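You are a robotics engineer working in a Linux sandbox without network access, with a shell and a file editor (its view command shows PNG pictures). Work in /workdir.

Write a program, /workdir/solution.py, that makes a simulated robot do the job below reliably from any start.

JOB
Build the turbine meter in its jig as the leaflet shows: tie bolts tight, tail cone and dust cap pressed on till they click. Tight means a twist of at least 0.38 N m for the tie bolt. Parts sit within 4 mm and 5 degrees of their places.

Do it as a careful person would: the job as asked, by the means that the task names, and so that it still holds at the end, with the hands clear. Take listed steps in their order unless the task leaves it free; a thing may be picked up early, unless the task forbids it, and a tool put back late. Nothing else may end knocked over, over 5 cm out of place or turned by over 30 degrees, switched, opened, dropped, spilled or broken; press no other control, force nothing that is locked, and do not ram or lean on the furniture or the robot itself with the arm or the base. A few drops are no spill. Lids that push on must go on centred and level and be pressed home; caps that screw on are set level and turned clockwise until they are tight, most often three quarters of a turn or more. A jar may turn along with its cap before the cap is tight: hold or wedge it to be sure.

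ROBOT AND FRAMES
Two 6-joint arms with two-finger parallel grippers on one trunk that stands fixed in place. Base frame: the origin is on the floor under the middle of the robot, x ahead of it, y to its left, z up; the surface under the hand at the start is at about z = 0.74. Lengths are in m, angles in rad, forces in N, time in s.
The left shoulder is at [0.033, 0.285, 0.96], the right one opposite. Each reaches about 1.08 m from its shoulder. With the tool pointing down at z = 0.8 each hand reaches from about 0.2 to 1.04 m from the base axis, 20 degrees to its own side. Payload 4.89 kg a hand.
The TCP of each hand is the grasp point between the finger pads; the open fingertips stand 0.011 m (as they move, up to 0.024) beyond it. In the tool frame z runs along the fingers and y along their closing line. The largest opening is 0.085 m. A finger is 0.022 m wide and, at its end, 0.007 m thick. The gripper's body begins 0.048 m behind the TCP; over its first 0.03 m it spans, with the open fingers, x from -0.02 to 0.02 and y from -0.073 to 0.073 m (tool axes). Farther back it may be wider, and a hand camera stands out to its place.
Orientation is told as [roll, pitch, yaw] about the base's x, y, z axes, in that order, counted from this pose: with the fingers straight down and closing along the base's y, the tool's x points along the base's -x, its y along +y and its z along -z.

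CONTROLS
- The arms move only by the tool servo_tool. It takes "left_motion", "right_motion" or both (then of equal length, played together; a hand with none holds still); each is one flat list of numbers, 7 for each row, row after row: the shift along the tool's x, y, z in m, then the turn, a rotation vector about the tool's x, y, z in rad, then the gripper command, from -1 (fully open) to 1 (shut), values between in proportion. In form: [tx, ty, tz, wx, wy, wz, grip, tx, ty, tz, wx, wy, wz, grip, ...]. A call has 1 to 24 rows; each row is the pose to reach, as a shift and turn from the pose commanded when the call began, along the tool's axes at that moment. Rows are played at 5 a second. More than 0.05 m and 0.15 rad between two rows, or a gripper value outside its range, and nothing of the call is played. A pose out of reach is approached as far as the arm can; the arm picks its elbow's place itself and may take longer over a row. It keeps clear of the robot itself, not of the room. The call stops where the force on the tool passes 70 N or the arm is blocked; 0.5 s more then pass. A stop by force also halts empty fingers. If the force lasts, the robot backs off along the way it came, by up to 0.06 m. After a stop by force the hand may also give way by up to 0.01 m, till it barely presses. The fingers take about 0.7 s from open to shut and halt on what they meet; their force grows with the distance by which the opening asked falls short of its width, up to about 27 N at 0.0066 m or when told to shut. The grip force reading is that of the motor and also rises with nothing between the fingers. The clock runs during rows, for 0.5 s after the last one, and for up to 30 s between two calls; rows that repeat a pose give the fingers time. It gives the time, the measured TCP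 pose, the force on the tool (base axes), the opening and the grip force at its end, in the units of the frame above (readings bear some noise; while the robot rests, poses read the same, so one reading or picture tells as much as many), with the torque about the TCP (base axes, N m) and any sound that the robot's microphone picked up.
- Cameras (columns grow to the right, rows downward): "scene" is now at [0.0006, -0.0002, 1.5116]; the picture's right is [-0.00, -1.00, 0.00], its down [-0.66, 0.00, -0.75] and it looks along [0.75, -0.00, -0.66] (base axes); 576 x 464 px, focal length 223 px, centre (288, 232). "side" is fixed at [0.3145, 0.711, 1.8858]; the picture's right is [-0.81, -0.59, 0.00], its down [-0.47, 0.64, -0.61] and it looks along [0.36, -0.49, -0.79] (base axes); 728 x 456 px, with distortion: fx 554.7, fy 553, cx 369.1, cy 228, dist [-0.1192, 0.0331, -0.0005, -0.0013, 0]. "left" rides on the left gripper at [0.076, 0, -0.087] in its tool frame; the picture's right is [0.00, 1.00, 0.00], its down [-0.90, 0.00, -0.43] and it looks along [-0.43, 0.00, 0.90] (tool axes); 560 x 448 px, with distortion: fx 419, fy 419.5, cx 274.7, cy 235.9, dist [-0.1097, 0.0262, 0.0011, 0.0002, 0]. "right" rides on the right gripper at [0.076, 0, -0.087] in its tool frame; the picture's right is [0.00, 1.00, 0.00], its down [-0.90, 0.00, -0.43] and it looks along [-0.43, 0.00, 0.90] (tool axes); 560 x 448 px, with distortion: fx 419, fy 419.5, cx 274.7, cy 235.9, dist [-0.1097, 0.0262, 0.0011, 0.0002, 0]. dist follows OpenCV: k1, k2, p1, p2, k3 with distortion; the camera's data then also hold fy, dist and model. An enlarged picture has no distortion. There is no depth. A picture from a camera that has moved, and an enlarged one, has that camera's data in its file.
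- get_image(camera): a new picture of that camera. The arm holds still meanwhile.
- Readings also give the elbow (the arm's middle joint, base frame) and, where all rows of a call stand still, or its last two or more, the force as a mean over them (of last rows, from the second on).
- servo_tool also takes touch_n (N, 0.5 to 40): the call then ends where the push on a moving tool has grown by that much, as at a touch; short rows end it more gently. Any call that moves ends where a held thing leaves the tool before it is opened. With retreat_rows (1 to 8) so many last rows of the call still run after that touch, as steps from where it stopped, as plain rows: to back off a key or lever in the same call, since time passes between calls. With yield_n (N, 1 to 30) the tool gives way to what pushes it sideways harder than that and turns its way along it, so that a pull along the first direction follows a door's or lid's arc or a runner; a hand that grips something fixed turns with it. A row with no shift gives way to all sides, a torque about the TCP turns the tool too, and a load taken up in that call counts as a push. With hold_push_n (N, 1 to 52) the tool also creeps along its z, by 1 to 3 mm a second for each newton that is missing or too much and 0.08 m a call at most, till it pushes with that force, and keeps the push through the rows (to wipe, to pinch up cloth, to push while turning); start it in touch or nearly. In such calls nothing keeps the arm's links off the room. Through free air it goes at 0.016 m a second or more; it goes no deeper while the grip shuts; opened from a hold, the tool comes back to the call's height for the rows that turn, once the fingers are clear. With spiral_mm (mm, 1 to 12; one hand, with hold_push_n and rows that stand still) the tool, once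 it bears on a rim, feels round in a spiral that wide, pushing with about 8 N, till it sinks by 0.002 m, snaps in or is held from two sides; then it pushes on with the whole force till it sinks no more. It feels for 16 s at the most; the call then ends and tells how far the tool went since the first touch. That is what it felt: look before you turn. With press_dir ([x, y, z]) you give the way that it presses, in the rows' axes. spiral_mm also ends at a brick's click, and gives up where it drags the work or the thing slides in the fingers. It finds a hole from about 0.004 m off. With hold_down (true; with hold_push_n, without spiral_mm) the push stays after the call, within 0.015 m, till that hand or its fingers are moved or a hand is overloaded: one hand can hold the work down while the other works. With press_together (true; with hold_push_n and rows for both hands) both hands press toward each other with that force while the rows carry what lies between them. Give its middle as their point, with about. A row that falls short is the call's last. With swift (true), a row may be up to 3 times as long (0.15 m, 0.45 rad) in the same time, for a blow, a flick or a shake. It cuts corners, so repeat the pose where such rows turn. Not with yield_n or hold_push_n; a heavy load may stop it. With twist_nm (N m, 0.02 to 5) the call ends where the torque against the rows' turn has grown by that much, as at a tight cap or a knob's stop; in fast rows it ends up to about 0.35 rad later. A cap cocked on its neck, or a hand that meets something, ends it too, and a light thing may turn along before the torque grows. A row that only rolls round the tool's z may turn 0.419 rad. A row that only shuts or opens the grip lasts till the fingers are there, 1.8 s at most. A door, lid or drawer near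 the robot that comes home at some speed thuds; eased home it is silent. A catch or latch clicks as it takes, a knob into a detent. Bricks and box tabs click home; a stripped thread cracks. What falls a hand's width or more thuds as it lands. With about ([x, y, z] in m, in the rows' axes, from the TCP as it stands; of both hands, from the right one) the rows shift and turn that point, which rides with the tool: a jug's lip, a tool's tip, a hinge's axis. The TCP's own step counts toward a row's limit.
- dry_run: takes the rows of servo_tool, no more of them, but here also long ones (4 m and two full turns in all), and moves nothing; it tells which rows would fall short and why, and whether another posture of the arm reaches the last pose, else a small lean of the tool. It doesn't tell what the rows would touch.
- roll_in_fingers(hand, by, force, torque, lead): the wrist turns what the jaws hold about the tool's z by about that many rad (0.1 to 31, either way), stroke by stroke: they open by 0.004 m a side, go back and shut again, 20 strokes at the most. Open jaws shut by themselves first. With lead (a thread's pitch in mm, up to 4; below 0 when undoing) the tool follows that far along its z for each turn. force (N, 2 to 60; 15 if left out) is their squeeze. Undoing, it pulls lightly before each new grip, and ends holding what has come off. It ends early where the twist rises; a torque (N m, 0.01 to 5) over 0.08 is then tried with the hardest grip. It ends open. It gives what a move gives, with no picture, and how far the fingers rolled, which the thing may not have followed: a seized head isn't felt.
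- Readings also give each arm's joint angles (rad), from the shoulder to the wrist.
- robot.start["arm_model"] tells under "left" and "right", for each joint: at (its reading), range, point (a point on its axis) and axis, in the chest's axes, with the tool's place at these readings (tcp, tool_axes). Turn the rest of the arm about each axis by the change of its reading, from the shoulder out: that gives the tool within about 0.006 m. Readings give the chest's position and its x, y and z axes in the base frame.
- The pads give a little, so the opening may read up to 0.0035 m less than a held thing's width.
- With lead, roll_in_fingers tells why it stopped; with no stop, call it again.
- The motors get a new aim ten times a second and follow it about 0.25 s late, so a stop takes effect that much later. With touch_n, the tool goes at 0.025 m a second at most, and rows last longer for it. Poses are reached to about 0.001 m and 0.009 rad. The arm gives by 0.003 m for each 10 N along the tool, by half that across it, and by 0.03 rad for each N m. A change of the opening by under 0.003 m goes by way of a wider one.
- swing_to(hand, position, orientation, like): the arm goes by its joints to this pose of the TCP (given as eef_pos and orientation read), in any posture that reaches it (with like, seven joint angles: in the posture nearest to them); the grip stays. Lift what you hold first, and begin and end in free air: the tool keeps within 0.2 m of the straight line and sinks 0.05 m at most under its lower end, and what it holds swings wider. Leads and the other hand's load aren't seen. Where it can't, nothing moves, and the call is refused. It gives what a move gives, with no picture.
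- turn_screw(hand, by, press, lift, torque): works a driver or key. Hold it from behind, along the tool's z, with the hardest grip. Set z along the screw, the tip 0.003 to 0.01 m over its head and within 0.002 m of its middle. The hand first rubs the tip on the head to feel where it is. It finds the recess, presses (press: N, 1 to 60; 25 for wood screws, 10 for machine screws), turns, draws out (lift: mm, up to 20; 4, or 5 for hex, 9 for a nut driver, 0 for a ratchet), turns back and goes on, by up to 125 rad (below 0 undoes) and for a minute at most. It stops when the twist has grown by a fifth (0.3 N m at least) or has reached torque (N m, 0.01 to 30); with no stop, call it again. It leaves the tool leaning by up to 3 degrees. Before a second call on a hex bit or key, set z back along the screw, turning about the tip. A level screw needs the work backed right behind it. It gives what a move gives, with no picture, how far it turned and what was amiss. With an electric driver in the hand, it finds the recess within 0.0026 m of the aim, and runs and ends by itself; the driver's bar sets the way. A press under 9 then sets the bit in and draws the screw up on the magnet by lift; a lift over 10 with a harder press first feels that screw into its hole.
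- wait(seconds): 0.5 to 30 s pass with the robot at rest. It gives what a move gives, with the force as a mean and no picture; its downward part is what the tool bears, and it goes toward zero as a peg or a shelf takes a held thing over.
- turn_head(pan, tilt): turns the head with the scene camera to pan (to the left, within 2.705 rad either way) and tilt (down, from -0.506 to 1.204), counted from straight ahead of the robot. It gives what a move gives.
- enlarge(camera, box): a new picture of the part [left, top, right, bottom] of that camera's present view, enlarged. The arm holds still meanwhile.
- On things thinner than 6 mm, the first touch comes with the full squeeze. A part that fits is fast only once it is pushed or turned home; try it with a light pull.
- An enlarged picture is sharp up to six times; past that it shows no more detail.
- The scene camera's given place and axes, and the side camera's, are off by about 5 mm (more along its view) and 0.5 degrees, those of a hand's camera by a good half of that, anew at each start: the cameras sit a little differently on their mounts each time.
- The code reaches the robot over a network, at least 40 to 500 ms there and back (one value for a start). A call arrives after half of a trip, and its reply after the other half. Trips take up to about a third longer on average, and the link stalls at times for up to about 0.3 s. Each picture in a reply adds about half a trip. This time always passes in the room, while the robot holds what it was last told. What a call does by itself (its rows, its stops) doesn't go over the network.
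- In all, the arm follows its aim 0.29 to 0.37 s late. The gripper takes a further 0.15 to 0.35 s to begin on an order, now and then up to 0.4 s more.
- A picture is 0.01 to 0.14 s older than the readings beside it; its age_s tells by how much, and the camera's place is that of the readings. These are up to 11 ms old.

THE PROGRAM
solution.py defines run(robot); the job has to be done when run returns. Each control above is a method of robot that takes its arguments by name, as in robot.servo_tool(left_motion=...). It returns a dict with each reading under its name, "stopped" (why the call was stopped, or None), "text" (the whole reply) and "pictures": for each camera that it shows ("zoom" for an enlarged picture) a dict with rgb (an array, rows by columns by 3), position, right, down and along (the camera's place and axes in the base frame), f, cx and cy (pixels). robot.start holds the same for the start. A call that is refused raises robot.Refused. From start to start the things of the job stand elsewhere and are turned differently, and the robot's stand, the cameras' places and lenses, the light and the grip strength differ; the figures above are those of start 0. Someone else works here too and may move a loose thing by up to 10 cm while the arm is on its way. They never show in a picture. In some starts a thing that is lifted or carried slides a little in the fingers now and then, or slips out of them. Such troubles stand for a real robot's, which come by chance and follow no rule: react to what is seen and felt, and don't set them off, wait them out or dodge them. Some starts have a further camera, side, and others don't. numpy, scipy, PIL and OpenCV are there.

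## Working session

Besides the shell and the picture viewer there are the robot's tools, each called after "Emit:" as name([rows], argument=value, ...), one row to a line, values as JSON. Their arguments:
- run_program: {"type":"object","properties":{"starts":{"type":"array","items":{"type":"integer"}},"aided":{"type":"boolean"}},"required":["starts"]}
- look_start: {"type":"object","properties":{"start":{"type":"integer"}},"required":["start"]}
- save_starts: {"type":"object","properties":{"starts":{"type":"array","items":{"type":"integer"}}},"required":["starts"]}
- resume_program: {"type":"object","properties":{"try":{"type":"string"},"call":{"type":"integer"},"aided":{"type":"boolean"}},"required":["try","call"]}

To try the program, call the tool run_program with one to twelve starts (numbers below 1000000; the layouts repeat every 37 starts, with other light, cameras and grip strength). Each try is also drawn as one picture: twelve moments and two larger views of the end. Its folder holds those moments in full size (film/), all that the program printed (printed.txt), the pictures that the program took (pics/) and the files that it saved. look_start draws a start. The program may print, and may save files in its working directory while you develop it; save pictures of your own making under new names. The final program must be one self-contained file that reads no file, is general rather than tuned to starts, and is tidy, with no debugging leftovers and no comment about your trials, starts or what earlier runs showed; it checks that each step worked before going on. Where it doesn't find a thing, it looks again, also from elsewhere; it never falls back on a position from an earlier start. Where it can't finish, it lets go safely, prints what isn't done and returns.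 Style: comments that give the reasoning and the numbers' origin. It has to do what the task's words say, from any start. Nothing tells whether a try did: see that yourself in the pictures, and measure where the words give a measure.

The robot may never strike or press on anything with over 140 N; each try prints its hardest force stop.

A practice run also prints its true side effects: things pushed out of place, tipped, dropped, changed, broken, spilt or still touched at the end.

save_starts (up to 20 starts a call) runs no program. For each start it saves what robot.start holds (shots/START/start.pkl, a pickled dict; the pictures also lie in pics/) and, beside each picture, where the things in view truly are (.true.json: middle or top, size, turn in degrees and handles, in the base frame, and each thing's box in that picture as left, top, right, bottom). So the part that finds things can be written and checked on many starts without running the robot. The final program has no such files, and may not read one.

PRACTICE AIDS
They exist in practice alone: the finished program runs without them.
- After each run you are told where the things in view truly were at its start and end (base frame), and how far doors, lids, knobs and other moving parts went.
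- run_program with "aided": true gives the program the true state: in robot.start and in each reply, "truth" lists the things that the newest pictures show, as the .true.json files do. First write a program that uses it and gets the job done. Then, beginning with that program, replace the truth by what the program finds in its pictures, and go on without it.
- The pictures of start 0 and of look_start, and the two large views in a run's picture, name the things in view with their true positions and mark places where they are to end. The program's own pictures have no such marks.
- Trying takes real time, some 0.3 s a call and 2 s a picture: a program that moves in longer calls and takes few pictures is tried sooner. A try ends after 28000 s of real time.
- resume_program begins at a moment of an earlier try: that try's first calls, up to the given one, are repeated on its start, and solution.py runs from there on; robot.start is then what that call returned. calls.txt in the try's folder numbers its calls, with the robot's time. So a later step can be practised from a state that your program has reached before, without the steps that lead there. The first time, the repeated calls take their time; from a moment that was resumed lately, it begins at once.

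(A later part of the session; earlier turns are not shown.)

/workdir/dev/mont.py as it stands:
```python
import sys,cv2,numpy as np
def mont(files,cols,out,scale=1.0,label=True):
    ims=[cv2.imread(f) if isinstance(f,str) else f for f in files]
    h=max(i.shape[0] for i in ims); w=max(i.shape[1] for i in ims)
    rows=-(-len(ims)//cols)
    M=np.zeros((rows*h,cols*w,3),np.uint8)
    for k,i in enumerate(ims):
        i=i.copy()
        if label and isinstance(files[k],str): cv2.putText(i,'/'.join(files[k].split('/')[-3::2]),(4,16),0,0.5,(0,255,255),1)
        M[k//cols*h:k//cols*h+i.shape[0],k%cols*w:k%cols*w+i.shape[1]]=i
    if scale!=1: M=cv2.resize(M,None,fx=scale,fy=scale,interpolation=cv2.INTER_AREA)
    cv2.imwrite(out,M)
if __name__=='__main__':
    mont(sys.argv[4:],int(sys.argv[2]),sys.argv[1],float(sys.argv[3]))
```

```bash
cd /workdir && ls && ls src dev runs && cat dev/build.sh && cat src/a_head.py src/b_shapes.py
```

```text
dev
pics
runs
shots
solution.py
src
start0
dev:
build.sh
cal1.py
cal2.py
dv.py
fix0.pkl
geo.py
geo2.py
geo3.py
hand.py
lib0.py
mont.py
sol.py
v0.py

runs:
002_start0
003_start0
004_start0
005_start0
006_start0
007_start0
007_start37

src:
a_head.py
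b_shapes.py
c_vision.py
d_hand.py
e_board.py
#!/bin/bash
# build.sh [tail.py]: the clean program goes to dev/sol.py; solution.py gets it plus a development tail
cd /workdir; cat src/*.py > dev/sol.py; cat dev/sol.py $@ > solution.py
"""Builds the turbine meter in its jig, in the order of the leaflet.

The head camera finds the board, the hand cameras find the parts on it. Each
part is measured by fitting the edges of its model to an enlarged picture three
times: where it lies, how it sits in the fingers, and where it has come to rest
on the stack. The last fit checks the step and gives the aim of the next one.

Lengths are in m and angles in rad, except in the tables of shapes (mm). A pose
is a 4 x 4 matrix. A part's frame has its origin in the middle of its foot and z
up along its axis.
"""
import itertools

import cv2
import numpy as np
from scipy.optimize import least_squares
from scipy.spatial.transform import Rotation

MM = 1e-3
DEG = np.pi / 180
UP = np.array([0.0, 0.0, 1.0])
TOOL_DOWN = np.diag([-1.0, 1.0, -1.0])  # the tool's axes at orientation [0, 0, 0]


class Trouble(Exception):
    """A step did not work; the text says what was seen or felt."""


# --------------------------------------------------------------------------
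# Poses
# --------------------------------------------------------------------------

def turn(vector):
    return cv2.Rodrigues(np.asarray(vector, float))[0]


def turn_vector(matrix):
    return Rotation.from_matrix(matrix[:3, :3]).as_rotvec()


def about_z(angle):
    return turn([0, 0, angle])


def pose(place=(0, 0, 0), axes=np.eye(3)):
    out = np.eye(4)
    out[:3, :3], out[:3, 3] = axes, place
    return out


def inverse(frame):
    return pose(-frame[:3, :3].T @ frame[:3, 3], frame[:3, :3].T)


def carry(frame, points):
    """Points given in the frame, in the axes that the frame is given in."""
    return np.asarray(points, float) @ frame[:3, :3].T + frame[:3, 3]


def shifted(frame, shift):
    return pose(frame[:3, 3] + shift, frame[:3, :3])


def unit(vectors):
    vectors = np.asarray(vectors, float)
    return vectors / (np.linalg.norm(vectors, axis=-1, keepdims=True) + 1e-12)


def swing(start, end):
    """The smallest rotation that takes one direction to another."""
    axis = np.cross(start, end)
    angle = np.arctan2(np.linalg.norm(axis), np.dot(start, end))
    return turn(angle * unit(axis + [1e-9, 0, 0]))


def lean_of(frame):
    return np.arccos(np.clip(frame[2, 2], -1, 1))


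def yaw_of(frame):
    """The turn about the vertical that is left once the lean is taken out."""
    level = swing(frame[:3, 2], UP) @ frame[:3, :3]
    return np.arctan2(level[1, 0], level[0, 0])


def wrap(angle, period=2 * np.pi):
    return (angle + period / 2) % period - period / 2


def apart(first, second):
    """The level distance between two poses."""
    return np.linalg.norm(first[:2, 3] - second[:2, 3])


# --------------------------------------------------------------------------
# Shapes. All sizes were measured in calibrated pictures from several sides.
# --------------------------------------------------------------------------

class Piece:
    """A solid of revolution.

    outline: the corners (r, z) of its section, anticlockwise, in mm.
    rings: the circles (r, z) that show as edges in a picture.
    """
    CELL = 0.2  # mm; the grid in which the section is looked up

    def __init__(self, outline, rings, place=(0, 0, 0), axes=np.eye(3), clear=False):
        self.frame = pose(np.array(place) * MM, axes)
        self.clear = clear
        corners = np.array(outline, float)
        self.size = corners.max(0) * MM
        # The section is shrunk by a cell, so that an edge doesn't hide itself.
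        cells = np.round(corners / self.CELL).astype(np.int32) + [0, 2]
        section = np.zeros(cells.max(0)[::-1] + 3, np.uint8)
        self.section = cv2.erode(cv2.fillPoly(section, [cells], 1), np.ones((3, 3)))
        self.rings = self.dotted(rings)
        # Any other corner shows only where one of its two faces is turned away.
        faces = unit((np.roll(corners, -1, 0) - corners)[:, ::-1] * [1, -1])
        self.folds = self.dotted([(*corner, *faces[k - 1], *faces[k])
                                  for k, corner in enumerate(outline)
                                  if corner not in rings and corner[0] > corners[:, 0].min()], 7)
        # Outward faces give the contour: (r, z, the normal's r and z) every 1.5 mm.
        skin = []
        for start, end in zip(corners, np.roll(corners, -1, 0)):
            run = end - start
            count = int(np.linalg.norm(run) / 1.5) if run[1] > 0 else 0
            skin += [(*(start + run * (k + 0.5) / count) * MM, *unit([run[1], -run[0]]))
                     for k in range(count)]
        self.skin = np.array(skin).reshape(-1, 4)

    @staticmethod
    def dotted(circles, columns=3):
        """Rows (angle, r, z, ...) for a point every 2 mm or so round each circle."""
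        return np.array([(angle, r * MM, z * MM, *rest) for r, z, *rest in circles
                         for angle in np.linspace(0, 2 * np.pi, max(36, int(3 * r)), False)]
                        ).reshape(-1, columns)

    def edges(self, eye):
        """Points on the rings and on the contour as seen from eye, and their tangents."""
        eye = carry(inverse(self.frame), eye)
        a, r, z, out, up, next_out, next_up = self.folds.T
        level, rise = eye[0] * np.cos(a) + eye[1] * np.sin(a) - r, eye[2] - z
        folded = (out * level + up * rise) * (next_out * level + next_up * rise) < 0
        a, r, z = np.vstack([self.rings, self.folds[folded, :3]]).T
        points = [np.c_[r * np.cos(a), r * np.sin(a), z]]
        tangents = [np.c_[-np.sin(a), np.cos(a), 0 * a]]
        r, z, out, up = self.skin.T
        # On the contour the normal is square to the line of sight.
        cosine = (r * out - (eye[2] - z) * up) / (out * np.hypot(*eye[:2]) + 1e-9)
        seen = abs(cosine) < 0.97
        r, z, out, up = self.skin[seen].T
        for sign in (-1, 1):
            a = np.arctan2(eye[1], eye[0]) + sign * np.arccos(cosine[seen])
            points.append(np.c_[r * np.cos(a), r * np.sin(a), z])
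            tangents.append(np.c_[-up * np.cos(a), -up * np.sin(a), out])
        return carry(self.frame, np.vstack(points)), np.vstack(tangents) @ self.frame[:3, :3].T

    def holds(self, points):
        local = carry(inverse(self.frame), points) / (self.CELL * MM)
        rows, columns = self.section.shape
        row = np.clip(local[..., 2] + 2.5, 0, rows - 1).astype(int)
        column = np.minimum(np.hypot(local[..., 0], local[..., 1]) + 0.5, columns - 1)
        return self.section[row, column.astype(int)] > 0


class Shape:
    """A round core, and pieces and straight edges (mm) that stand out from it."""
    SIGHT = np.cumsum(np.linspace(0.7, 3, 36)) * MM  # steps along a line of sight

    def __init__(self, core, extras=(), lines=(), period=None):
        self.core, self.extras, self.period = list(core), list(extras), period
        self.radius = max(piece.size[0] for piece in core)
        self.height = max(piece.size[1] + piece.frame[2, 3] for piece in core)
        self.span = max([self.radius] + [np.hypot(*piece.frame[:2, 3]) + piece.size.max()
                                         for piece in extras])
        self.lines = np.array([(start + (end - start) * share, unit(end - start))
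                               for start, end in np.reshape(lines, (-1, 2, 3)) * MM
                               for share in np.linspace(0.1, 0.9, 8)]).reshape(-1, 2, 3)

    def edges(self, eye, whole=True):
        """The edge points that an eye (in the shape's frame) sees, and their tangents."""
        pieces = self.core + self.extras * whole
        found = [piece.edges(eye) for piece in pieces]
        found += [(self.lines[:, 0], self.lines[:, 1])] * whole
        points, tangents = (np.vstack(each) for each in zip(*found))
        sight = points[:, None] + unit(eye - points)[:, None] * self.SIGHT[:, None]
        hidden = np.zeros(len(points), bool)
        for piece in pieces:
            if not piece.clear:
                hidden |= piece.holds(sight).any(1)
        return points[~hidden], tangents[~hidden]


def tube(inner, outer, low, high):
    return [(inner, low), (outer, low), (outer, high), (inner, high)]


def spigot(z):
    """The chamfered steel collar, 10 mm high, that centres the next part."""
    top = [(19, z + 8.8), (17.8, z + 10), (17, z + 10), (16.3, z + 9.3)]
    return Piece([(16.3, z), (19, z)] + top, top + [(19, z)])


def lugs(thickness, mouth, bore, depth):
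    """The three bolt lugs of a flange, and their straight upper edges."""
    pieces, lines = [], []
    for angle in LUG_ANGLES:
        axes = about_z(angle)
        hole = [(mouth, thickness), (bore, thickness - depth)]
        pieces.append(Piece([(bore, 0), (11, 0), (11, thickness)] + hole,
                            [(11, thickness)] + hole, axes @ [BOLT_CIRCLE / MM, 0, 0]))
        lines += [[axes @ (x, y, thickness) for x in (28, 43)] for y in (-11, 11)]
    return dict(extras=pieces, lines=lines, period=2 * np.pi / 3)


BOLT_CIRCLE = 43 * MM
LUG_ANGLES = np.array([0, 120, -120]) * DEG
ALONG_X = turn([0, np.pi / 2, 0])
SHAFT_HOLE = [(3.8, 0), (2.7, -1.1)]  # its mouth and the end of its chamfer, from the top face

BASE = Shape([Piece(tube(16.3, 29, 0, 14), [(29, 14)]), spigot(14)], **lugs(14, 7, 3.9, 3))
GASKET = Shape([Piece(tube(20, 25, 0.3, 3.8), [(20, 4), (25, 3.8), (25, 0.3)])])
SPOOL = Shape([Piece(tube(16.3, 25, 0, 29.7), [(25, 29.7), (25, 0)]), spigot(30)])
STRAIGHTENER = Shape([Piece(tube(0, 15.8, 0.6, 29.6),
                            [(15.8, 29.6), (14.4, 30), (8, 30), (7, 30)])])
CARRIER = Shape([Piece(tube(16.3, 25, 0, 13.8), [(25, 13.8), (25, 0)]), spigot(14),
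                 Piece([(0, 16), (6, 16), (6, 25.5), (2.5, 25.5), (2.5, 63), (1.5, 64), (0, 64)],
                       [(6, 25.5)])])
BEARING = Shape([Piece([(2.7, 0), (8, 0), (8, 7.7), (3.8, 8), (2.7, 6.9)],
                       [(8, 7.7), (6.6, 8), (4.8, 8), (3.8, 8), (2.7, 6.9), (8, 0)])])
ROTOR = Shape([Piece([(2.7, 0), (8, 0), (8, 14), (3.8, 14), (2.7, 12.9)],
                     [(8, 14), (3.8, 14), (2.7, 12.9)])])
CONE = Shape([Piece([(0, 0), (8, 0), (8, 11.5), (6.2, 15), (2, 18), (0, 18)], [(8, 0), (8, 7.5)])])
HOUSING = Shape([Piece(tube(16.3, 29, 0, 9.5), [(29, 9.5), (16.3, 9.5), (25, 9.5)]),
                 Piece(tube(16.3, 25, 9.5, 49.3), [(25, 49.3)], clear=True), spigot(50)])
COLLAR = Shape([Piece(tube(25.6, 29.5, 0, 14), [(29.5, 14), (25.6, 14)])],
               [Piece([(0, 0), (5, 0), (5, 11), (5.9, 11), (5.9, 20), (4.9, 21), (0, 21)], [(5.9, 11)],
                      (29.5, 0, 7), ALONG_X)], period=2 * np.pi)
FLANGE = Shape([Piece(tube(16.3, 29, 0, 12), [(29, 12)]),
                Piece([(16.3, 12), (20, 12), (20, 34.8), (18.8, 36), (16.3, 36)],
                      [(20, 34.8), (18.8, 36), (16.3, 36), (20, 12)])], **lugs(12, 5.2, 4.2, 1))
CAP = Shape([Piece(tube(0, 22.9, 0, 13.4), [(22.9, 13.4), (22.9, 0)])])
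BOLT = Shape([Piece([(0, 0), (4, 0), (4, 130), (6.5, 130), (6.5, 138), (0, 138)],
                    [(6.5, 138), (6.5, 130), (4, 0)])])
```

```bash
cd /workdir && cat src/c_vision.py
```

```text
# --------------------------------------------------------------------------
# Fitting shapes to pictures
# --------------------------------------------------------------------------

class View:
    """An undistorted picture with its camera's pose (x right, y down, z ahead)."""
    DIRECTIONS = 12  # edges are sorted by direction in steps of 15 degrees

    def __init__(self, picture, camera=None, tool=None, opening=None):
        self.rgb, self.f = picture["rgb"], picture["f"]
        self.centre = np.array([picture["cx"], picture["cy"]]) - 0.5
        if "dist" in picture:
            lens = np.diag([self.f, picture.get("fy", self.f), 1.0])
            ideal = np.diag([self.f, self.f, 1.0])
            lens[:2, 2] = ideal[:2, 2] = self.centre
            self.rgb = cv2.undistort(self.rgb, lens, np.array(picture["dist"]), None, ideal)
        self.camera = given_camera(picture) if camera is None else camera
        self.tool, self.opening = tool, opening
        self.image = cv2.GaussianBlur(self.rgb.astype(np.float32), (0, 0), 0.8)
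        # A root evens out contrast, so that black parts show their edges too.
        self.image = 16 * np.sqrt(self.image + 4)
        self.size = np.array(self.rgb.shape[1::-1])
        self._maps = {}

    @property
    def eye(self):
        return self.camera[:3, 3]

    def project(self, points):
        local = (np.asarray(points) - self.eye) @ self.camera[:3, :3]
        return self.f * local[..., :2] / np.maximum(local[..., 2:], 1e-3) + self.centre

    def rays(self, pixels):
        flat = (np.asarray(pixels, float) - self.centre) / self.f
        return np.concatenate([flat, np.ones_like(flat[..., :1])], -1) @ self.camera[:3, :3].T

    def on_level(self, pixels, z):
        rays = self.rays(pixels)
        return self.eye + rays * (z - self.eye[2]) / rays[..., 2:]

    def scale(self, point):
        """Pixels to the metre at this point."""
        return self.f / max((point - self.eye) @ self.camera[:3, 2], 0.02)

    def shows(self, points):
        """Whether points lie in the picture and not behind the camera's own fingers."""
        pixels = self.project(points)
        inside = ((pixels > 3) & (pixels < self.size - 4)).all(-1)
        if self.tool is None:
            return inside
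        to_tool = inverse(self.tool)
        eye = carry(to_tool, self.eye)
        ray = carry(to_tool, points) - eye + 1e-9
        for low, high in finger_boxes(self.opening):
            enter, leave = (low - 0.5 * MM - eye) / ray, (high + 0.5 * MM - eye) / ray
            first = np.minimum(enter, leave).max(-1)
            inside &= (first > np.maximum(enter, leave).min(-1)) | (first > 1)
        return inside

    def outline(self, shape, frame, whole=True):
        """The shape's visible edge points: in the room, as pixels, and their normals there."""
        points, tangents = shape.edges(carry(inverse(frame), self.eye), whole)
        points, tangents = carry(frame, points), tangents @ frame[:3, :3].T
        seen = self.shows(points)
        points, pixels = points[seen], self.project(points[seen])
        along = unit(self.project(points + 0.1 * MM * tangents[seen]) - pixels)
        return points, pixels, along[:, ::-1] * [1, -1]

    def nearest_edges(self, pixels, normals, reach):
        """How far along each normal the likeliest edge lies, and whether there is one."""
        steps = np.arange(-np.ceil(reach) - 1.5, np.ceil(reach) + 1.6, 0.5)
        lines = []
        for aside in (-1.5, 0, 1.5):
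            spots = (pixels + aside * normals[:, ::-1] * [1, -1])[:, None]
            spots = (spots + steps[:, None] * normals[:, None]).astype(np.float32)
            lines.append(cv2.remap(self.image, spots, None, cv2.INTER_LINEAR,
                                   borderMode=cv2.BORDER_REPLICATE))
        mean = sum(lines) / 3
        across = np.linalg.norm(mean[:, 2:] - mean[:, :-2], axis=-1)
        along = np.linalg.norm(lines[2] - lines[0], axis=-1)[:, 2:-2] / 3
        before, here, after, steps = across[:, :-2], across[:, 1:-1], across[:, 2:], steps[2:-2]
        # An edge is a peak above the grain that runs within 25 degrees of the model's.
        peak = (here >= before) & (here > after) & (here > 2) & (along < 0.47 * here)
        merit = peak * np.sqrt(here) * np.exp(-(steps / reach) ** 2 * 1.5)
        best = np.arange(len(pixels)), merit.argmax(1)
        bend = np.minimum(before[best] - 2 * here[best] + after[best], -1e-6)
        offsets = steps[best[1]] + np.clip(0.25 * (before[best] - after[best]) / bend, -0.5, 0.5)
        return offsets, merit[best] > 0

    def edge_maps(self, shrink):
        """For each direction, how much each pixel of the shrunk picture is an edge of it."""
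        if shrink not in self._maps:
            small = cv2.resize(self.image, None, fx=1 / shrink, fy=1 / shrink,
                               interpolation=cv2.INTER_AREA)
            dx, dy = (cv2.Sobel(small, -1, *order) / 8 for order in ((1, 0), (0, 1)))
            xx, xy, yy = (dx * dx).sum(-1), (dx * dy).sum(-1), (dy * dy).sum(-1)
            power = xx + yy + 1e-6
            strength = power / (power + 9)
            maps = []
            for angle in np.arange(self.DIRECTIONS) * np.pi / self.DIRECTIONS:
                c, s = np.cos(angle), np.sin(angle)
                share = (c * c * xx + 2 * c * s * xy + s * s * yy) / power
                maps.append(cv2.GaussianBlur((strength * share ** 6).astype(np.float32),
                                             (0, 0), 0.8))
            self._maps[shrink] = maps
        return self._maps[shrink]

    def slide(self, shape, frame, doubt, whole=True, grain=0.6 * MM):
        """Slides the outline over the picture by up to doubt. Gives the best match and pose."""
        middle = carry(frame, [0, 0, shape.height / 2])
        shrink = max(1, int(round(grain * self.scale(middle))))
        maps = self.edge_maps(shrink)
        _, pixels, normals = self.outline(shape, frame, whole)
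        if len(pixels) < 12:
            return 0.0, frame
        every = 1 + len(pixels) // 250
        cells = np.round((pixels[::every] + 0.5) / shrink - 0.5).astype(int)
        kinds = np.arctan2(normals[::every, 1], normals[::every, 0]) / np.pi * self.DIRECTIONS
        reach = int(doubt * self.scale(middle) / shrink)
        total = np.zeros((2 * reach + 1, 2 * reach + 1), np.float32)
        for (u, v), kind in zip(cells, np.round(kinds).astype(int) % self.DIRECTIONS):
            left, top = max(u - reach, 0), max(v - reach, 0)
            patch = maps[kind][top:v + reach + 1, left:u + reach + 1]
            left, top = left - u + reach, top - v + reach
            total[top:top + patch.shape[0], left:left + patch.shape[1]] += patch
        _, match, _, corner = cv2.minMaxLoc(total)
        pixel = self.project(middle) + (np.array(corner) - reach) * shrink
        return match / len(cells), shifted(frame, self.on_level(pixel, middle[2]) - middle)


def given_camera(picture):
    axes = np.column_stack([picture[name] for name in ("right", "down", "along")])
    return pose(picture["position"], Rotation.from_matrix(axes).as_matrix())


def edge_equations(view, shape, frame, pivot, reach, whole=True):
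    """Linear equations for a shift and a turn about pivot that puts the outline on its edges.

    Gives the rows, their right sides in pixels, and for each outline point whether an
    edge lies within 0.25 mm of it.
    """
    points, pixels, normals = view.outline(shape, frame, whole)
    if len(points) == 0:
        return np.zeros((0, 6)), np.zeros(0), np.zeros(0, bool)
    scale = view.scale(points.mean(0))
    reach = max(reach * scale, 1.5)
    offsets, found = view.nearest_edges(pixels, normals, reach)
    depth = (points - view.eye) @ view.camera[:3, 2]
    away = -((pixels - view.centre) * normals).sum(1) / view.f
    pull = np.c_[normals, away] @ view.camera[:3, :3].T * (view.f / depth)[:, None]
    weights = found / np.sqrt(1 + (offsets / (0.3 * reach)) ** 2)
    rows = np.c_[pull, np.cross(points - pivot, pull)] * weights[:, None]
    return rows, offsets * weights, found & (abs(offsets) < max(0.25 * MM * scale, 0.8))


def nudged(frame, step, pivot):
    """The frame after a shift and a turn about pivot."""
    rotation = turn(step[3:])
    return pose(pivot + step[:3] + rotation @ (frame[:3, 3] - pivot), rotation @ frame[:3, :3])


FREE = (20 * MM, 20 * MM, 20 * MM, 0.5, 0.5, 0.5)
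STANDING = (20 * MM, 20 * MM, 0.01 * MM, 1e-4, 1e-4, 0.5)
COARSE_TO_FINE = np.array([1.2, 0.9, 0.7, 0.5, 0.4, 0.3, 0.3, 0.25]) * MM


def refine(views, shape, frame, slack=FREE, axes=np.eye(3), whole=True, reaches=COARSE_TO_FINE):
    """Fits the pose to the edges. Gives the share of the outline that is matched, and the pose.

    slack: how far the pose may be from the first guess, along and about the given axes.
    """
    # Neighbouring edge points err together, so each counts as good to about 2 pixels.
    spring = 2 * np.kron(np.eye(2), axes.T) / np.array(slack)[:, None]
    moved = np.zeros(6)
    for reach in reaches:
        pivot = carry(frame, [0, 0, shape.height / 2])
        rows, sides, matched = zip(*[edge_equations(view, shape, frame, pivot, reach, whole)
                                     for view in views])
        step = np.linalg.lstsq(np.vstack([*rows, spring]),
                               np.concatenate([*sides, -spring @ moved]), rcond=None)[0]
        frame, moved = nudged(frame, step, pivot), moved + step
    return min(each.mean() if len(each) >= 20 else 0.0 for each in matched), frame
```

```bash
cd /workdir && cat src/d_hand.py src/e_board.py && cat dev/dv.py
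```

```text
# --------------------------------------------------------------------------
# The arms
# --------------------------------------------------------------------------

OPEN = 85 * MM
# The hand camera as drawn: it looks 25.5 degrees inward from beside the fingers.
CAMERA_MOUNT = pose((0.076, 0, -0.087), turn([0, -25.47 * DEG, 0]) @ about_z(np.pi / 2))


def tip_reach(opening):
    """How far the fingertips stand beyond the TCP: they swing on links of 55 mm."""
    return np.sqrt((55 * MM) ** 2 - (opening / 2 - 6.5 * MM) ** 2) - 30.7 * MM


def finger_boxes(opening):
    """Pad, finger and linkage of either side as boxes (low and high corner) in the tool's frame."""
    boxes = []
    for half_width, inner, outer, back, front in ((11, 0, 7, 38, 0), (7.5, 7, 14, 38, 6),
                                                  (18, 0, 33, 100, 38)):
        for side in (-1, 1):
            corners = np.array([(-half_width, inner, -back), (half_width, outer, -front)]) * MM
            corners = (corners + [0, opening / 2, tip_reach(opening)]) * [1, side, 1]
            boxes.append((corners.min(0), corners.max(0)))
    return boxes


# Palm, wrist, camera with its bracket, and the box opposite it, as seen by the other hand.
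BODY_BOXES = np.array([[(-20, -45, -100), (20, 45, -48)], [(-45, -45, -300), (45, 45, -100)],
                       [(38, -16, -126), (100, 16, -81)], [(-56, -19, -121), (-35, 19, -83)]]) * MM


def hand_boxes(opening):
    return np.concatenate([finger_boxes(opening), BODY_BOXES])


def tool_axes(yaw, pitch=0.0):
    """Fingers down, turned by yaw, then tipped by pitch away from the camera's side."""
    return about_z(yaw) @ turn([0, -pitch, 0]) @ TOOL_DOWN


class Arm:
    # From robot.start["arm_model"]: upper arm plus forearm, the wrist's offsets to the side
    # and ahead, and from the wrist to the TCP.
    LENGTH, SIDEWAYS, AHEAD, HAND = 0.817, 0.134, 0.100, 0.242
    SPARE = 6 * MM  # keeps the elbow bent by 0.24 rad
    ROLL = 2.9  # the last joint turns 3.05 rad either way

    def __init__(self, robot, side):
        self.robot, self.side = robot, side
        self.inward = 1 if side == "right" else -1
        self.shoulder = np.array([0.06, -0.42 * self.inward, 0.96])
        self.mount = CAMERA_MOUNT
        self.reply = robot.start
        self.aim = self.tool  # the pose last commanded, which rows are counted from
        self.asked = OPEN
        self.heard = ""

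    def read(self, name):
        return np.array(self.reply[f"{self.side}_{name}"])

    @property
    def tool(self):
        axes = Rotation.from_euler("xyz", self.read("orientation")).as_matrix()
        return pose(self.read("eef_pos"), axes @ TOOL_DOWN)

    @property
    def opening(self):
        return float(self.read("grip_width"))

    # ---- reach

    def heading(self, point):
        return np.arctan2(*(point - self.shoulder)[1::-1])

    def posture(self, tool):
        """The reach that is left at this pose, and the last joint's angle."""
        wrist = tool[:3, 3] - self.HAND * tool[:3, 2] - self.shoulder
        distance = np.hypot(*wrist[:2])
        if distance < 0.27:  # the hand would meet its own shoulder
            return -1.0, 0.0
        heading = np.arctan2(wrist[1], wrist[0]) - self.inward * np.arcsin(self.SIDEWAYS / distance)
        across = np.array([-np.sin(heading), np.cos(heading), 0])
        ahead = unit(np.cross(tool[:3, 2], across))
        joint = wrist - self.AHEAD * ahead - self.inward * self.SIDEWAYS * across
        roll = np.arctan2(-tool[:3, 1] @ ahead, -tool[:3, 0] @ ahead)
        return self.LENGTH - self.SPARE - np.linalg.norm(joint), roll

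    def reaches(self, tool, margin=0.0):
        spare, roll = self.posture(tool)
        return spare >= margin and abs(roll) <= self.ROLL

    def leaned(self, tool, pivot=None, most=50 * DEG):
        """The pose, with the fingers tipped outward about pivot just as far as reach demands."""
        pivot = tool[:3, 3] if pivot is None else pivot
        axis = about_z(self.heading(pivot)) @ [0, -1, 0]
        for angle in np.arange(0, most, 1 * DEG):
            trial = nudged(tool, np.r_[0, 0, 0, angle * axis], pivot)
            if self.posture(trial)[0] >= 0:
                return trial
        return None

    # ---- moving

    def line(self, start, goal, step, angle):
        """Poses from start to goal. The wrist turns the way that its range allows."""
        ends = []
        for tool in (start, goal):
            upright = tool[:3, :3] @ TOOL_DOWN
            yaw, middle = yaw_of(upright), self.heading(tool[:3, 3]) + self.posture(tool)[1]
            ends.append(np.r_[tool[:3, 3], turn_vector(swing(UP, upright[:, 2]))[:2],
                              middle + wrap(yaw - middle)])
        change = ends[1] - ends[0]
        count = 1 + int(max(np.linalg.norm(change[:3]) / step, np.linalg.norm(change[3:]) / angle))
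        return [pose(x[:3], turn([*x[3:5], 0]) @ tool_axes(x[5]))
                for x in np.linspace(*ends, count + 1)[1:]]

    def play(self, poses, opening=None, **options):
        """Runs through the poses. Gives why the robot stopped, or None."""
        self.asked = self.asked if opening is None else float(np.clip(opening, 0, OPEN))
        for first in range(0, len(poses), 24):
            chunk, rows = poses[first:first + 24], []
            for tool in chunk:
                step = inverse(self.aim) @ tool
                rows += [*step[:3, 3], *turn_vector(step), 1 - 2 * self.asked / OPEN]
            self.take(self.robot.servo_tool(**{self.side + "_motion": [float(x) for x in rows]},
                                            **options), chunk[-1])
            if self.reply["stopped"]:
                return self.reply["stopped"]
        return None

    def take(self, reply, goal=None):
        """Notes a reply. The robot resets its commanded pose wherever it falls short."""
        self.reply = reply
        self.heard += " " + str(reply.get("sound", ""))
        miss = np.eye(4) if goal is None else inverse(goal) @ self.tool
        # Play in the joints accounts for up to 3 mm and 0.015 rad.
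        arrived = np.linalg.norm(miss[:3, 3]) < 3.5 * MM and np.linalg.norm(turn_vector(miss)) < 0.02
        self.aim = goal if goal is not None and arrived and not reply["stopped"] else self.tool

    def move(self, goal, opening=None, step=0.03, angle=0.12, **options):
        """Goes straight to goal; the repeated row lets the arm come to rest."""
        return self.play(self.line(self.aim, goal, step, angle) + [goal], opening, **options)

    def rest(self, seconds=0.5):
        self.take(self.robot.wait(seconds=seconds), self.aim)

    # ---- looking

    def viewing(self, point, axes, distance):
        """The pose with these axes from which the camera looks straight at point."""
        return pose(point - axes @ carry(CAMERA_MOUNT, [0, 0, distance]), axes)

    def look(self, point=None, size=None, box=(0, 0, 560, 448)):
        """An enlarged picture: of box, or of a patch of this size around point."""
        if point is not None:
            lens = self.robot.start["pictures"][self.side]
            local = carry(inverse(self.tool @ self.mount), point)
            local[2] = max(local[2], 0.05)
            pixel = cv2.projectPoints(local, np.zeros(3), np.zeros(3), np.eye(3),
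                                      np.array(lens["dist"], float))[0].ravel()
            whole = np.array(lens["rgb"].shape[1::-1])
            # Six times is the most that adds detail.
            half = whole / 2 * np.clip(size * lens["f"] / local[2] / whole[1], 1 / 6, 1)
            middle = np.clip(pixel * lens["f"] + [lens["cx"], lens["cy"]], half, whole - half)
            box = (*(middle - half), *(middle + half))
        picture = self.robot.enlarge(camera=self.side, box=[float(x) for x in box])
        picture = picture["pictures"]["zoom"]
        # The TCP's reading has the truer place. The picture's own axes are a second
        # reading of the orientation, so the two are averaged.
        tool = self.tool
        second = (given_camera(picture) @ inverse(CAMERA_MOUNT))[:3, :3]
        tool = pose(tool[:3, 3], turn(turn_vector(second @ tool[:3, :3].T) / 2) @ tool[:3, :3])
        return View(picture, tool @ self.mount, tool, self.opening)


# --------------------------------------------------------------------------
# The board. Its frame lies on its top face under the jig's axis, with x toward
# the leaflet. Its fittings keep their places on it.
# --------------------------------------------------------------------------

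BOARD_TOP = 0.748  # first guess of the height; the calibration measures it
BOARD_THICKNESS = 8 * MM
BOARD_LOW, BOARD_HIGH = np.array([-0.13, -0.35]), np.array([0.16, 0.35])
PEGS = [(x, y, 9 * MM) for y in (0.118, 0.2) for x in (-0.08, 0.002)]
SLEEVES = [(0.05, y, 0) for y in (-0.235, -0.28, -0.325)]


def find_board(view):
    """Matches the brown board on the green bench. Gives the contrast and the board's frame."""
    cell = 5 * MM
    xs, ys = np.arange(-0.1, 1.5, cell), np.arange(-1.4, 1.4, cell)
    plane = np.stack([*np.meshgrid(xs, ys, indexing="ij"), np.full((len(xs), len(ys)), BOARD_TOP)], -1)
    colours = np.log(view.rgb.astype(np.float32) + 12)
    redness = colours[..., 0] - colours[..., 1]
    redness = np.clip(redness - np.median(redness), -0.12, 0.2)
    plan = cv2.remap(redness, view.project(plane).astype(np.float32), None, cv2.INTER_LINEAR)
    half = 90
    steps = np.arange(-half, half + 1) * cell
    grid = np.stack(np.meshgrid(steps, steps, indexing="ij"), -1)
    plan = np.pad(plan, half)
    best = (0.0, None)
    for yaw in np.arange(-88, 89, 1.5) * DEG:  # the robot stands on the front side
        local = grid @ about_z(yaw)[:2, :2]
        outside = np.maximum(BOARD_LOW - local, local - BOARD_HIGH).max(-1)
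        inner, rim = (outside < 0) & (outside > -0.05), (outside > 0) & (outside < 0.04)
        template = (inner / inner.sum() - rim / rim.sum()).astype(np.float32)
        _, contrast, _, (column, row) = cv2.minMaxLoc(cv2.matchTemplate(plan, template, cv2.TM_CCORR))
        if contrast > best[0]:
            best = contrast, pose((xs[row], ys[column], BOARD_TOP), about_z(yaw))
    return best


def best_yaw(view, shape, frame, span, step=3 * DEG, doubt=1.5 * MM):
    """Turns the shape about its axis, within span, to where its extras match best."""
    trials = [view.slide(shape, frame @ pose(axes=about_z(angle)), doubt)
              for angle in np.arange(-span / 2, span / 2, step)]
    return max(trials, key=lambda trial: trial[0])[1]


def calibrate(sights, jig):
    """Finds the cameras' true mounts and the jig's pose from views of the jig.

    sights: (arm, view) pairs. Turning the hand moves a wrong mount's idea of the jig about,
    so the mounts are right when all views agree. Gives the worst view's match and the jig.
    """
    arms = list(dict.fromkeys(arm for arm, _ in sights))
    found = [refine([view], BASE, view.slide(BASE, jig, 15 * MM)[1])[1]
             for _, view in sights]
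    seen = [inverse(view.camera) @ frame for (_, view), frame in zip(sights, found)]
    # How firmly each view holds the jig, softened by the noise of the arm's readings.
    weights = []
    for (_, view), frame in zip(sights, found):
        rows = edge_equations(view, BASE, frame, view.eye, 0.3 * MM)[0]
        spread = np.linalg.inv(rows.T @ rows / 4 + np.eye(6)) + np.diag([(0.12 * MM) ** 2] * 3 + [4e-4 ** 2] * 3)
        weights.append(np.linalg.cholesky(np.linalg.inv(spread)).T)

    def unpack(x):
        mounts = {arm: CAMERA_MOUNT @ pose(x[4 + 6 * k:][:3], turn(x[7 + 6 * k:][:3]))
                  for k, arm in enumerate(arms)}
        return pose(jig[:3, 3] + x[:3], about_z(x[3]) @ jig[:3, :3]), mounts

    def misfit(x):
        frame, mounts = unpack(x)
        parts = [x[4:] / np.tile([4 * MM] * 3 + [0.008] * 3, len(arms))]  # the mounts' tolerance
        for (arm, view), local, weight in zip(sights, seen, weights):
            camera = view.tool @ mounts[arm]
            error = camera @ local @ inverse(frame)
            eye = camera[:3, 3]
            parts.append(weight @ np.r_[carry(error, eye) - eye, turn_vector(error)])
        return np.concatenate(parts)

    x = least_squares(misfit, np.zeros(4 + 6 * len(arms)), loss="soft_l1", f_scale=2, x_scale=MM).x
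    jig, mounts = unpack(x)
    for arm, view in sights:
        arm.mount, view.camera = mounts[arm], view.tool @ mounts[arm]
    return [refine([view], BASE, jig, slack=[0.15 * MM] * 3 + [1e-3] * 3, reaches=[0.3 * MM] * 2)[0]
            for _, view in sights], jig

import sys,pickle,time,glob,json,os; sys.path.insert(0,'/workdir/dev')
import sol; from sol import *
from mont import mont
np.set_printoptions(suppress=True,precision=2,linewidth=170)
def overlay(v,items,k=1,whole=True):
    im=cv2.resize(v.rgb[...,::-1],None,fx=k,fy=k,interpolation=cv2.INTER_CUBIC).copy()
    for shape,T in items:
        P,uv,n=v.outline(shape,T,whole)
        if not len(P): continue
        d,ok=v.nearest_edges(uv,n,max(1.5,0.25e-3*v.scale(P.mean(0))))
        for u,o in zip((uv+0.5)*k-0.5,ok): cv2.circle(im,(int(round(u[0]*16)),int(round(u[1]*16))),14,(0,255,0) if o else (255,0,255),-1,cv2.LINE_AA,4)
    return im
def show(T): return '%s lean %.1f yaw %.1f'%(T[:3,3]*1000,lean_of(T)/DEG,yaw_of(T)/DEG)
```

```bash
cd /workdir && cat dev/mont.py && cat dev/lib0.py | head -120 && ls runs/006_start0 | head -20 && ls shots/0 shots/0/pics && cat shots/0/pics/*scene.true.json | head -c 1500
```

```text
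import sys,cv2,numpy as np
def mont(files,cols,out,scale=1.0,label=True):
    ims=[cv2.imread(f) if isinstance(f,str) else f for f in files]
    h=max(i.shape[0] for i in ims); w=max(i.shape[1] for i in ims)
    rows=-(-len(ims)//cols)
    M=np.zeros((rows*h,cols*w,3),np.uint8)
    for k,i in enumerate(ims):
        i=i.copy()
        if label and isinstance(files[k],str): cv2.putText(i,'/'.join(files[k].split('/')[-3::2]),(4,16),0,0.5,(0,255,255),1)
        M[k//cols*h:k//cols*h+i.shape[0],k%cols*w:k%cols*w+i.shape[1]]=i
    if scale!=1: M=cv2.resize(M,None,fx=scale,fy=scale,interpolation=cv2.INTER_AREA)
    cv2.imwrite(out,M)
if __name__=='__main__':
    mont(sys.argv[4:],int(sys.argv[2]),sys.argv[1],float(sys.argv[3]))
import numpy as np, cv2
from scipy.spatial.transform import Rotation as Rot
R0=np.diag([-1.,1.,-1.])
def ori2R(o): return Rot.from_euler('xyz',o).as_matrix()@R0
def R2ori(R): return Rot.from_matrix(R@R0).as_euler('xyz')
class Arm:
    def __init__(s,robot,side):
        s.r=robot; s.side=side; s.last=robot.start
        s.p=np.array(robot.start[side+'_eef_pos']); s.R=ori2R(robot.start[side+'_orientation']); s.g=-1.
    def move(s,p=None,R=None,g=None,step=0.04,astep=0.12,**kw):
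        p=s.p if p is None else np.array(p,float); R=s.R if R is None else R; g=s.g if g is None else g
        rv=Rot.from_matrix(s.R.T@R).as_rotvec(); d=p-s.p
        n=max(1,int(np.ceil(max(np.linalg.norm(d)/step,np.linalg.norm(rv)/astep))))
        P=[(s.p+d*k/n, s.R@Rot.from_rotvec(rv*k/n).as_matrix()) for k in range(1,n+1)]
        while P:
            c,P=P[:24],P[24:]
            rows=[]
            for q,Q in c: rows+=[*(s.R.T@(q-s.p)),*Rot.from_matrix(s.R.T@Q).as_rotvec(),g]
            r=s.r.servo_tool(**{s.side+'_motion':[float(x) for x in rows]},**kw)
            s.p,s.R=c[-1]; s.g=g; s.last=r
            if r['stopped']:
                s.p=np.array(r[s.side+'_eef_pos']); s.R=ori2R(r[s.side+'_orientation']); break
        return r
def project(c,P):
    P=np.atleast_2d(P)-c['position']
    z=P@c['along']; x=P@c['right']/z; y=P@c['down']/z
    if 'dist' in c:
        k1,k2,p1,p2,k3=c['dist']; r2=x*x+y*y; k=1+k1*r2+k2*r2*r2+k3*r2**3
        x,y=x*k+2*p1*x*y+p2*(r2+2*x*x), y*k+p1*(r2+2*y*y)+2*p2*x*y
    return np.stack([c['f']*x+c['cx'],c.get('fy',c['f'])*y+c['cy']],-1)
def zoom(robot,cam,c,P,size):
    uv=project(c,P)[0]; d=(np.array(P)-c['position'])@c['along']; h=max(size/2*c['f']/d,37.4)
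    w=h*1.25
    x0=np.clip(uv[0]-w,0,560-2*w); y0=np.clip(uv[1]-h,0,448-2*h)
    return robot.enlarge(camera=cam,box=[float(x0),float(y0),float(x0+2*w),float(y0+2*h)])
CAMP=np.array([0.076,0,-0.087]); CAMD=np.array([-0.43,0,0.903])
def aim(P,R,dist):
    return np.array(P)-R@(CAMP+CAMD*dist)
calib0.pkl
calls.txt
film
film.png
pics
printed.txt
solution.py
shots/0:
pics
start.pkl

shots/0/pics:
000_left.json
000_left.png
000_left.true.json
000_right.json
000_right.png
000_right.true.json
000_scene.json
000_scene.png
000_scene.true.json
000_side.json
000_side.png
000_side.true.json
{"time_s": 0.0, "things": [{"name": "green gasket", "centre": [0.705, 0.155, 0.759], "size": [0.05, 0.05, 0.004], "yaw": -90.0, "tilt": 0, "foot_top_z": [0.757, 0.761], "box": [248, 248, 259, 257]}, {"name": "green gasket", "centre": [0.705, 0.073, 0.759], "size": [0.05, 0.05, 0.004], "yaw": -90.0, "tilt": 0, "foot_top_z": [0.757, 0.761], "box": [266, 248, 277, 257]}, {"name": "green gasket", "centre": [0.787, 0.155, 0.759], "size": [0.05, 0.05, 0.004], "yaw": -90.0, "tilt": 0, "foot_top_z": [0.757, 0.761], "box": [250, 236, 260, 244]}, {"name": "green gasket", "centre": [0.787, 0.073, 0.759], "size": [0.05, 0.05, 0.004], "yaw": -90.0, "tilt": 0, "foot_top_z": [0.757, 0.761], "box": [267, 236, 277, 244]}, {"name": "inlet spool", "centre": [0.7, 0.297, 0.768], "size": [0.05, 0.05, 0.04], "yaw": 18.0, "tilt": 0, "foot_top_z": [0.748, 0.788], "box": [216, 246, 228, 259]}, {"name": "flow straightener", "centre": [0.909, 0.137, 0.763], "size": [0.032, 0.032, 0.03], "yaw": 146.0, "tilt": 0, "foot_top_z": [0.748, 0.778], "box": [258, 219, 264, 227]}, {"name": "shaft carrier", "centre": [0.743, 0.388, 0.772], "size": [0.05, 0.05, 0.064], "yaw": -89.0, "tilt": 0, "foot_top_z": [0.74, 0.804], "box": [200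, 239, 211, 253]}, {"name": "ball bearing", "centre": [0.649, 0.23, 0.748], "size": [0.016, 0.016, 0.008], "yaw": -86.0, "tilt": 41, "foot_top_z": [0.739, 0.757]}, {"name": "ball bearing", "centre": [0.798, -0.136, 0.752], "size": [0.016, 0.016, 0.008], "yaw": 86.0, "tilt": 0, "foot_top
```

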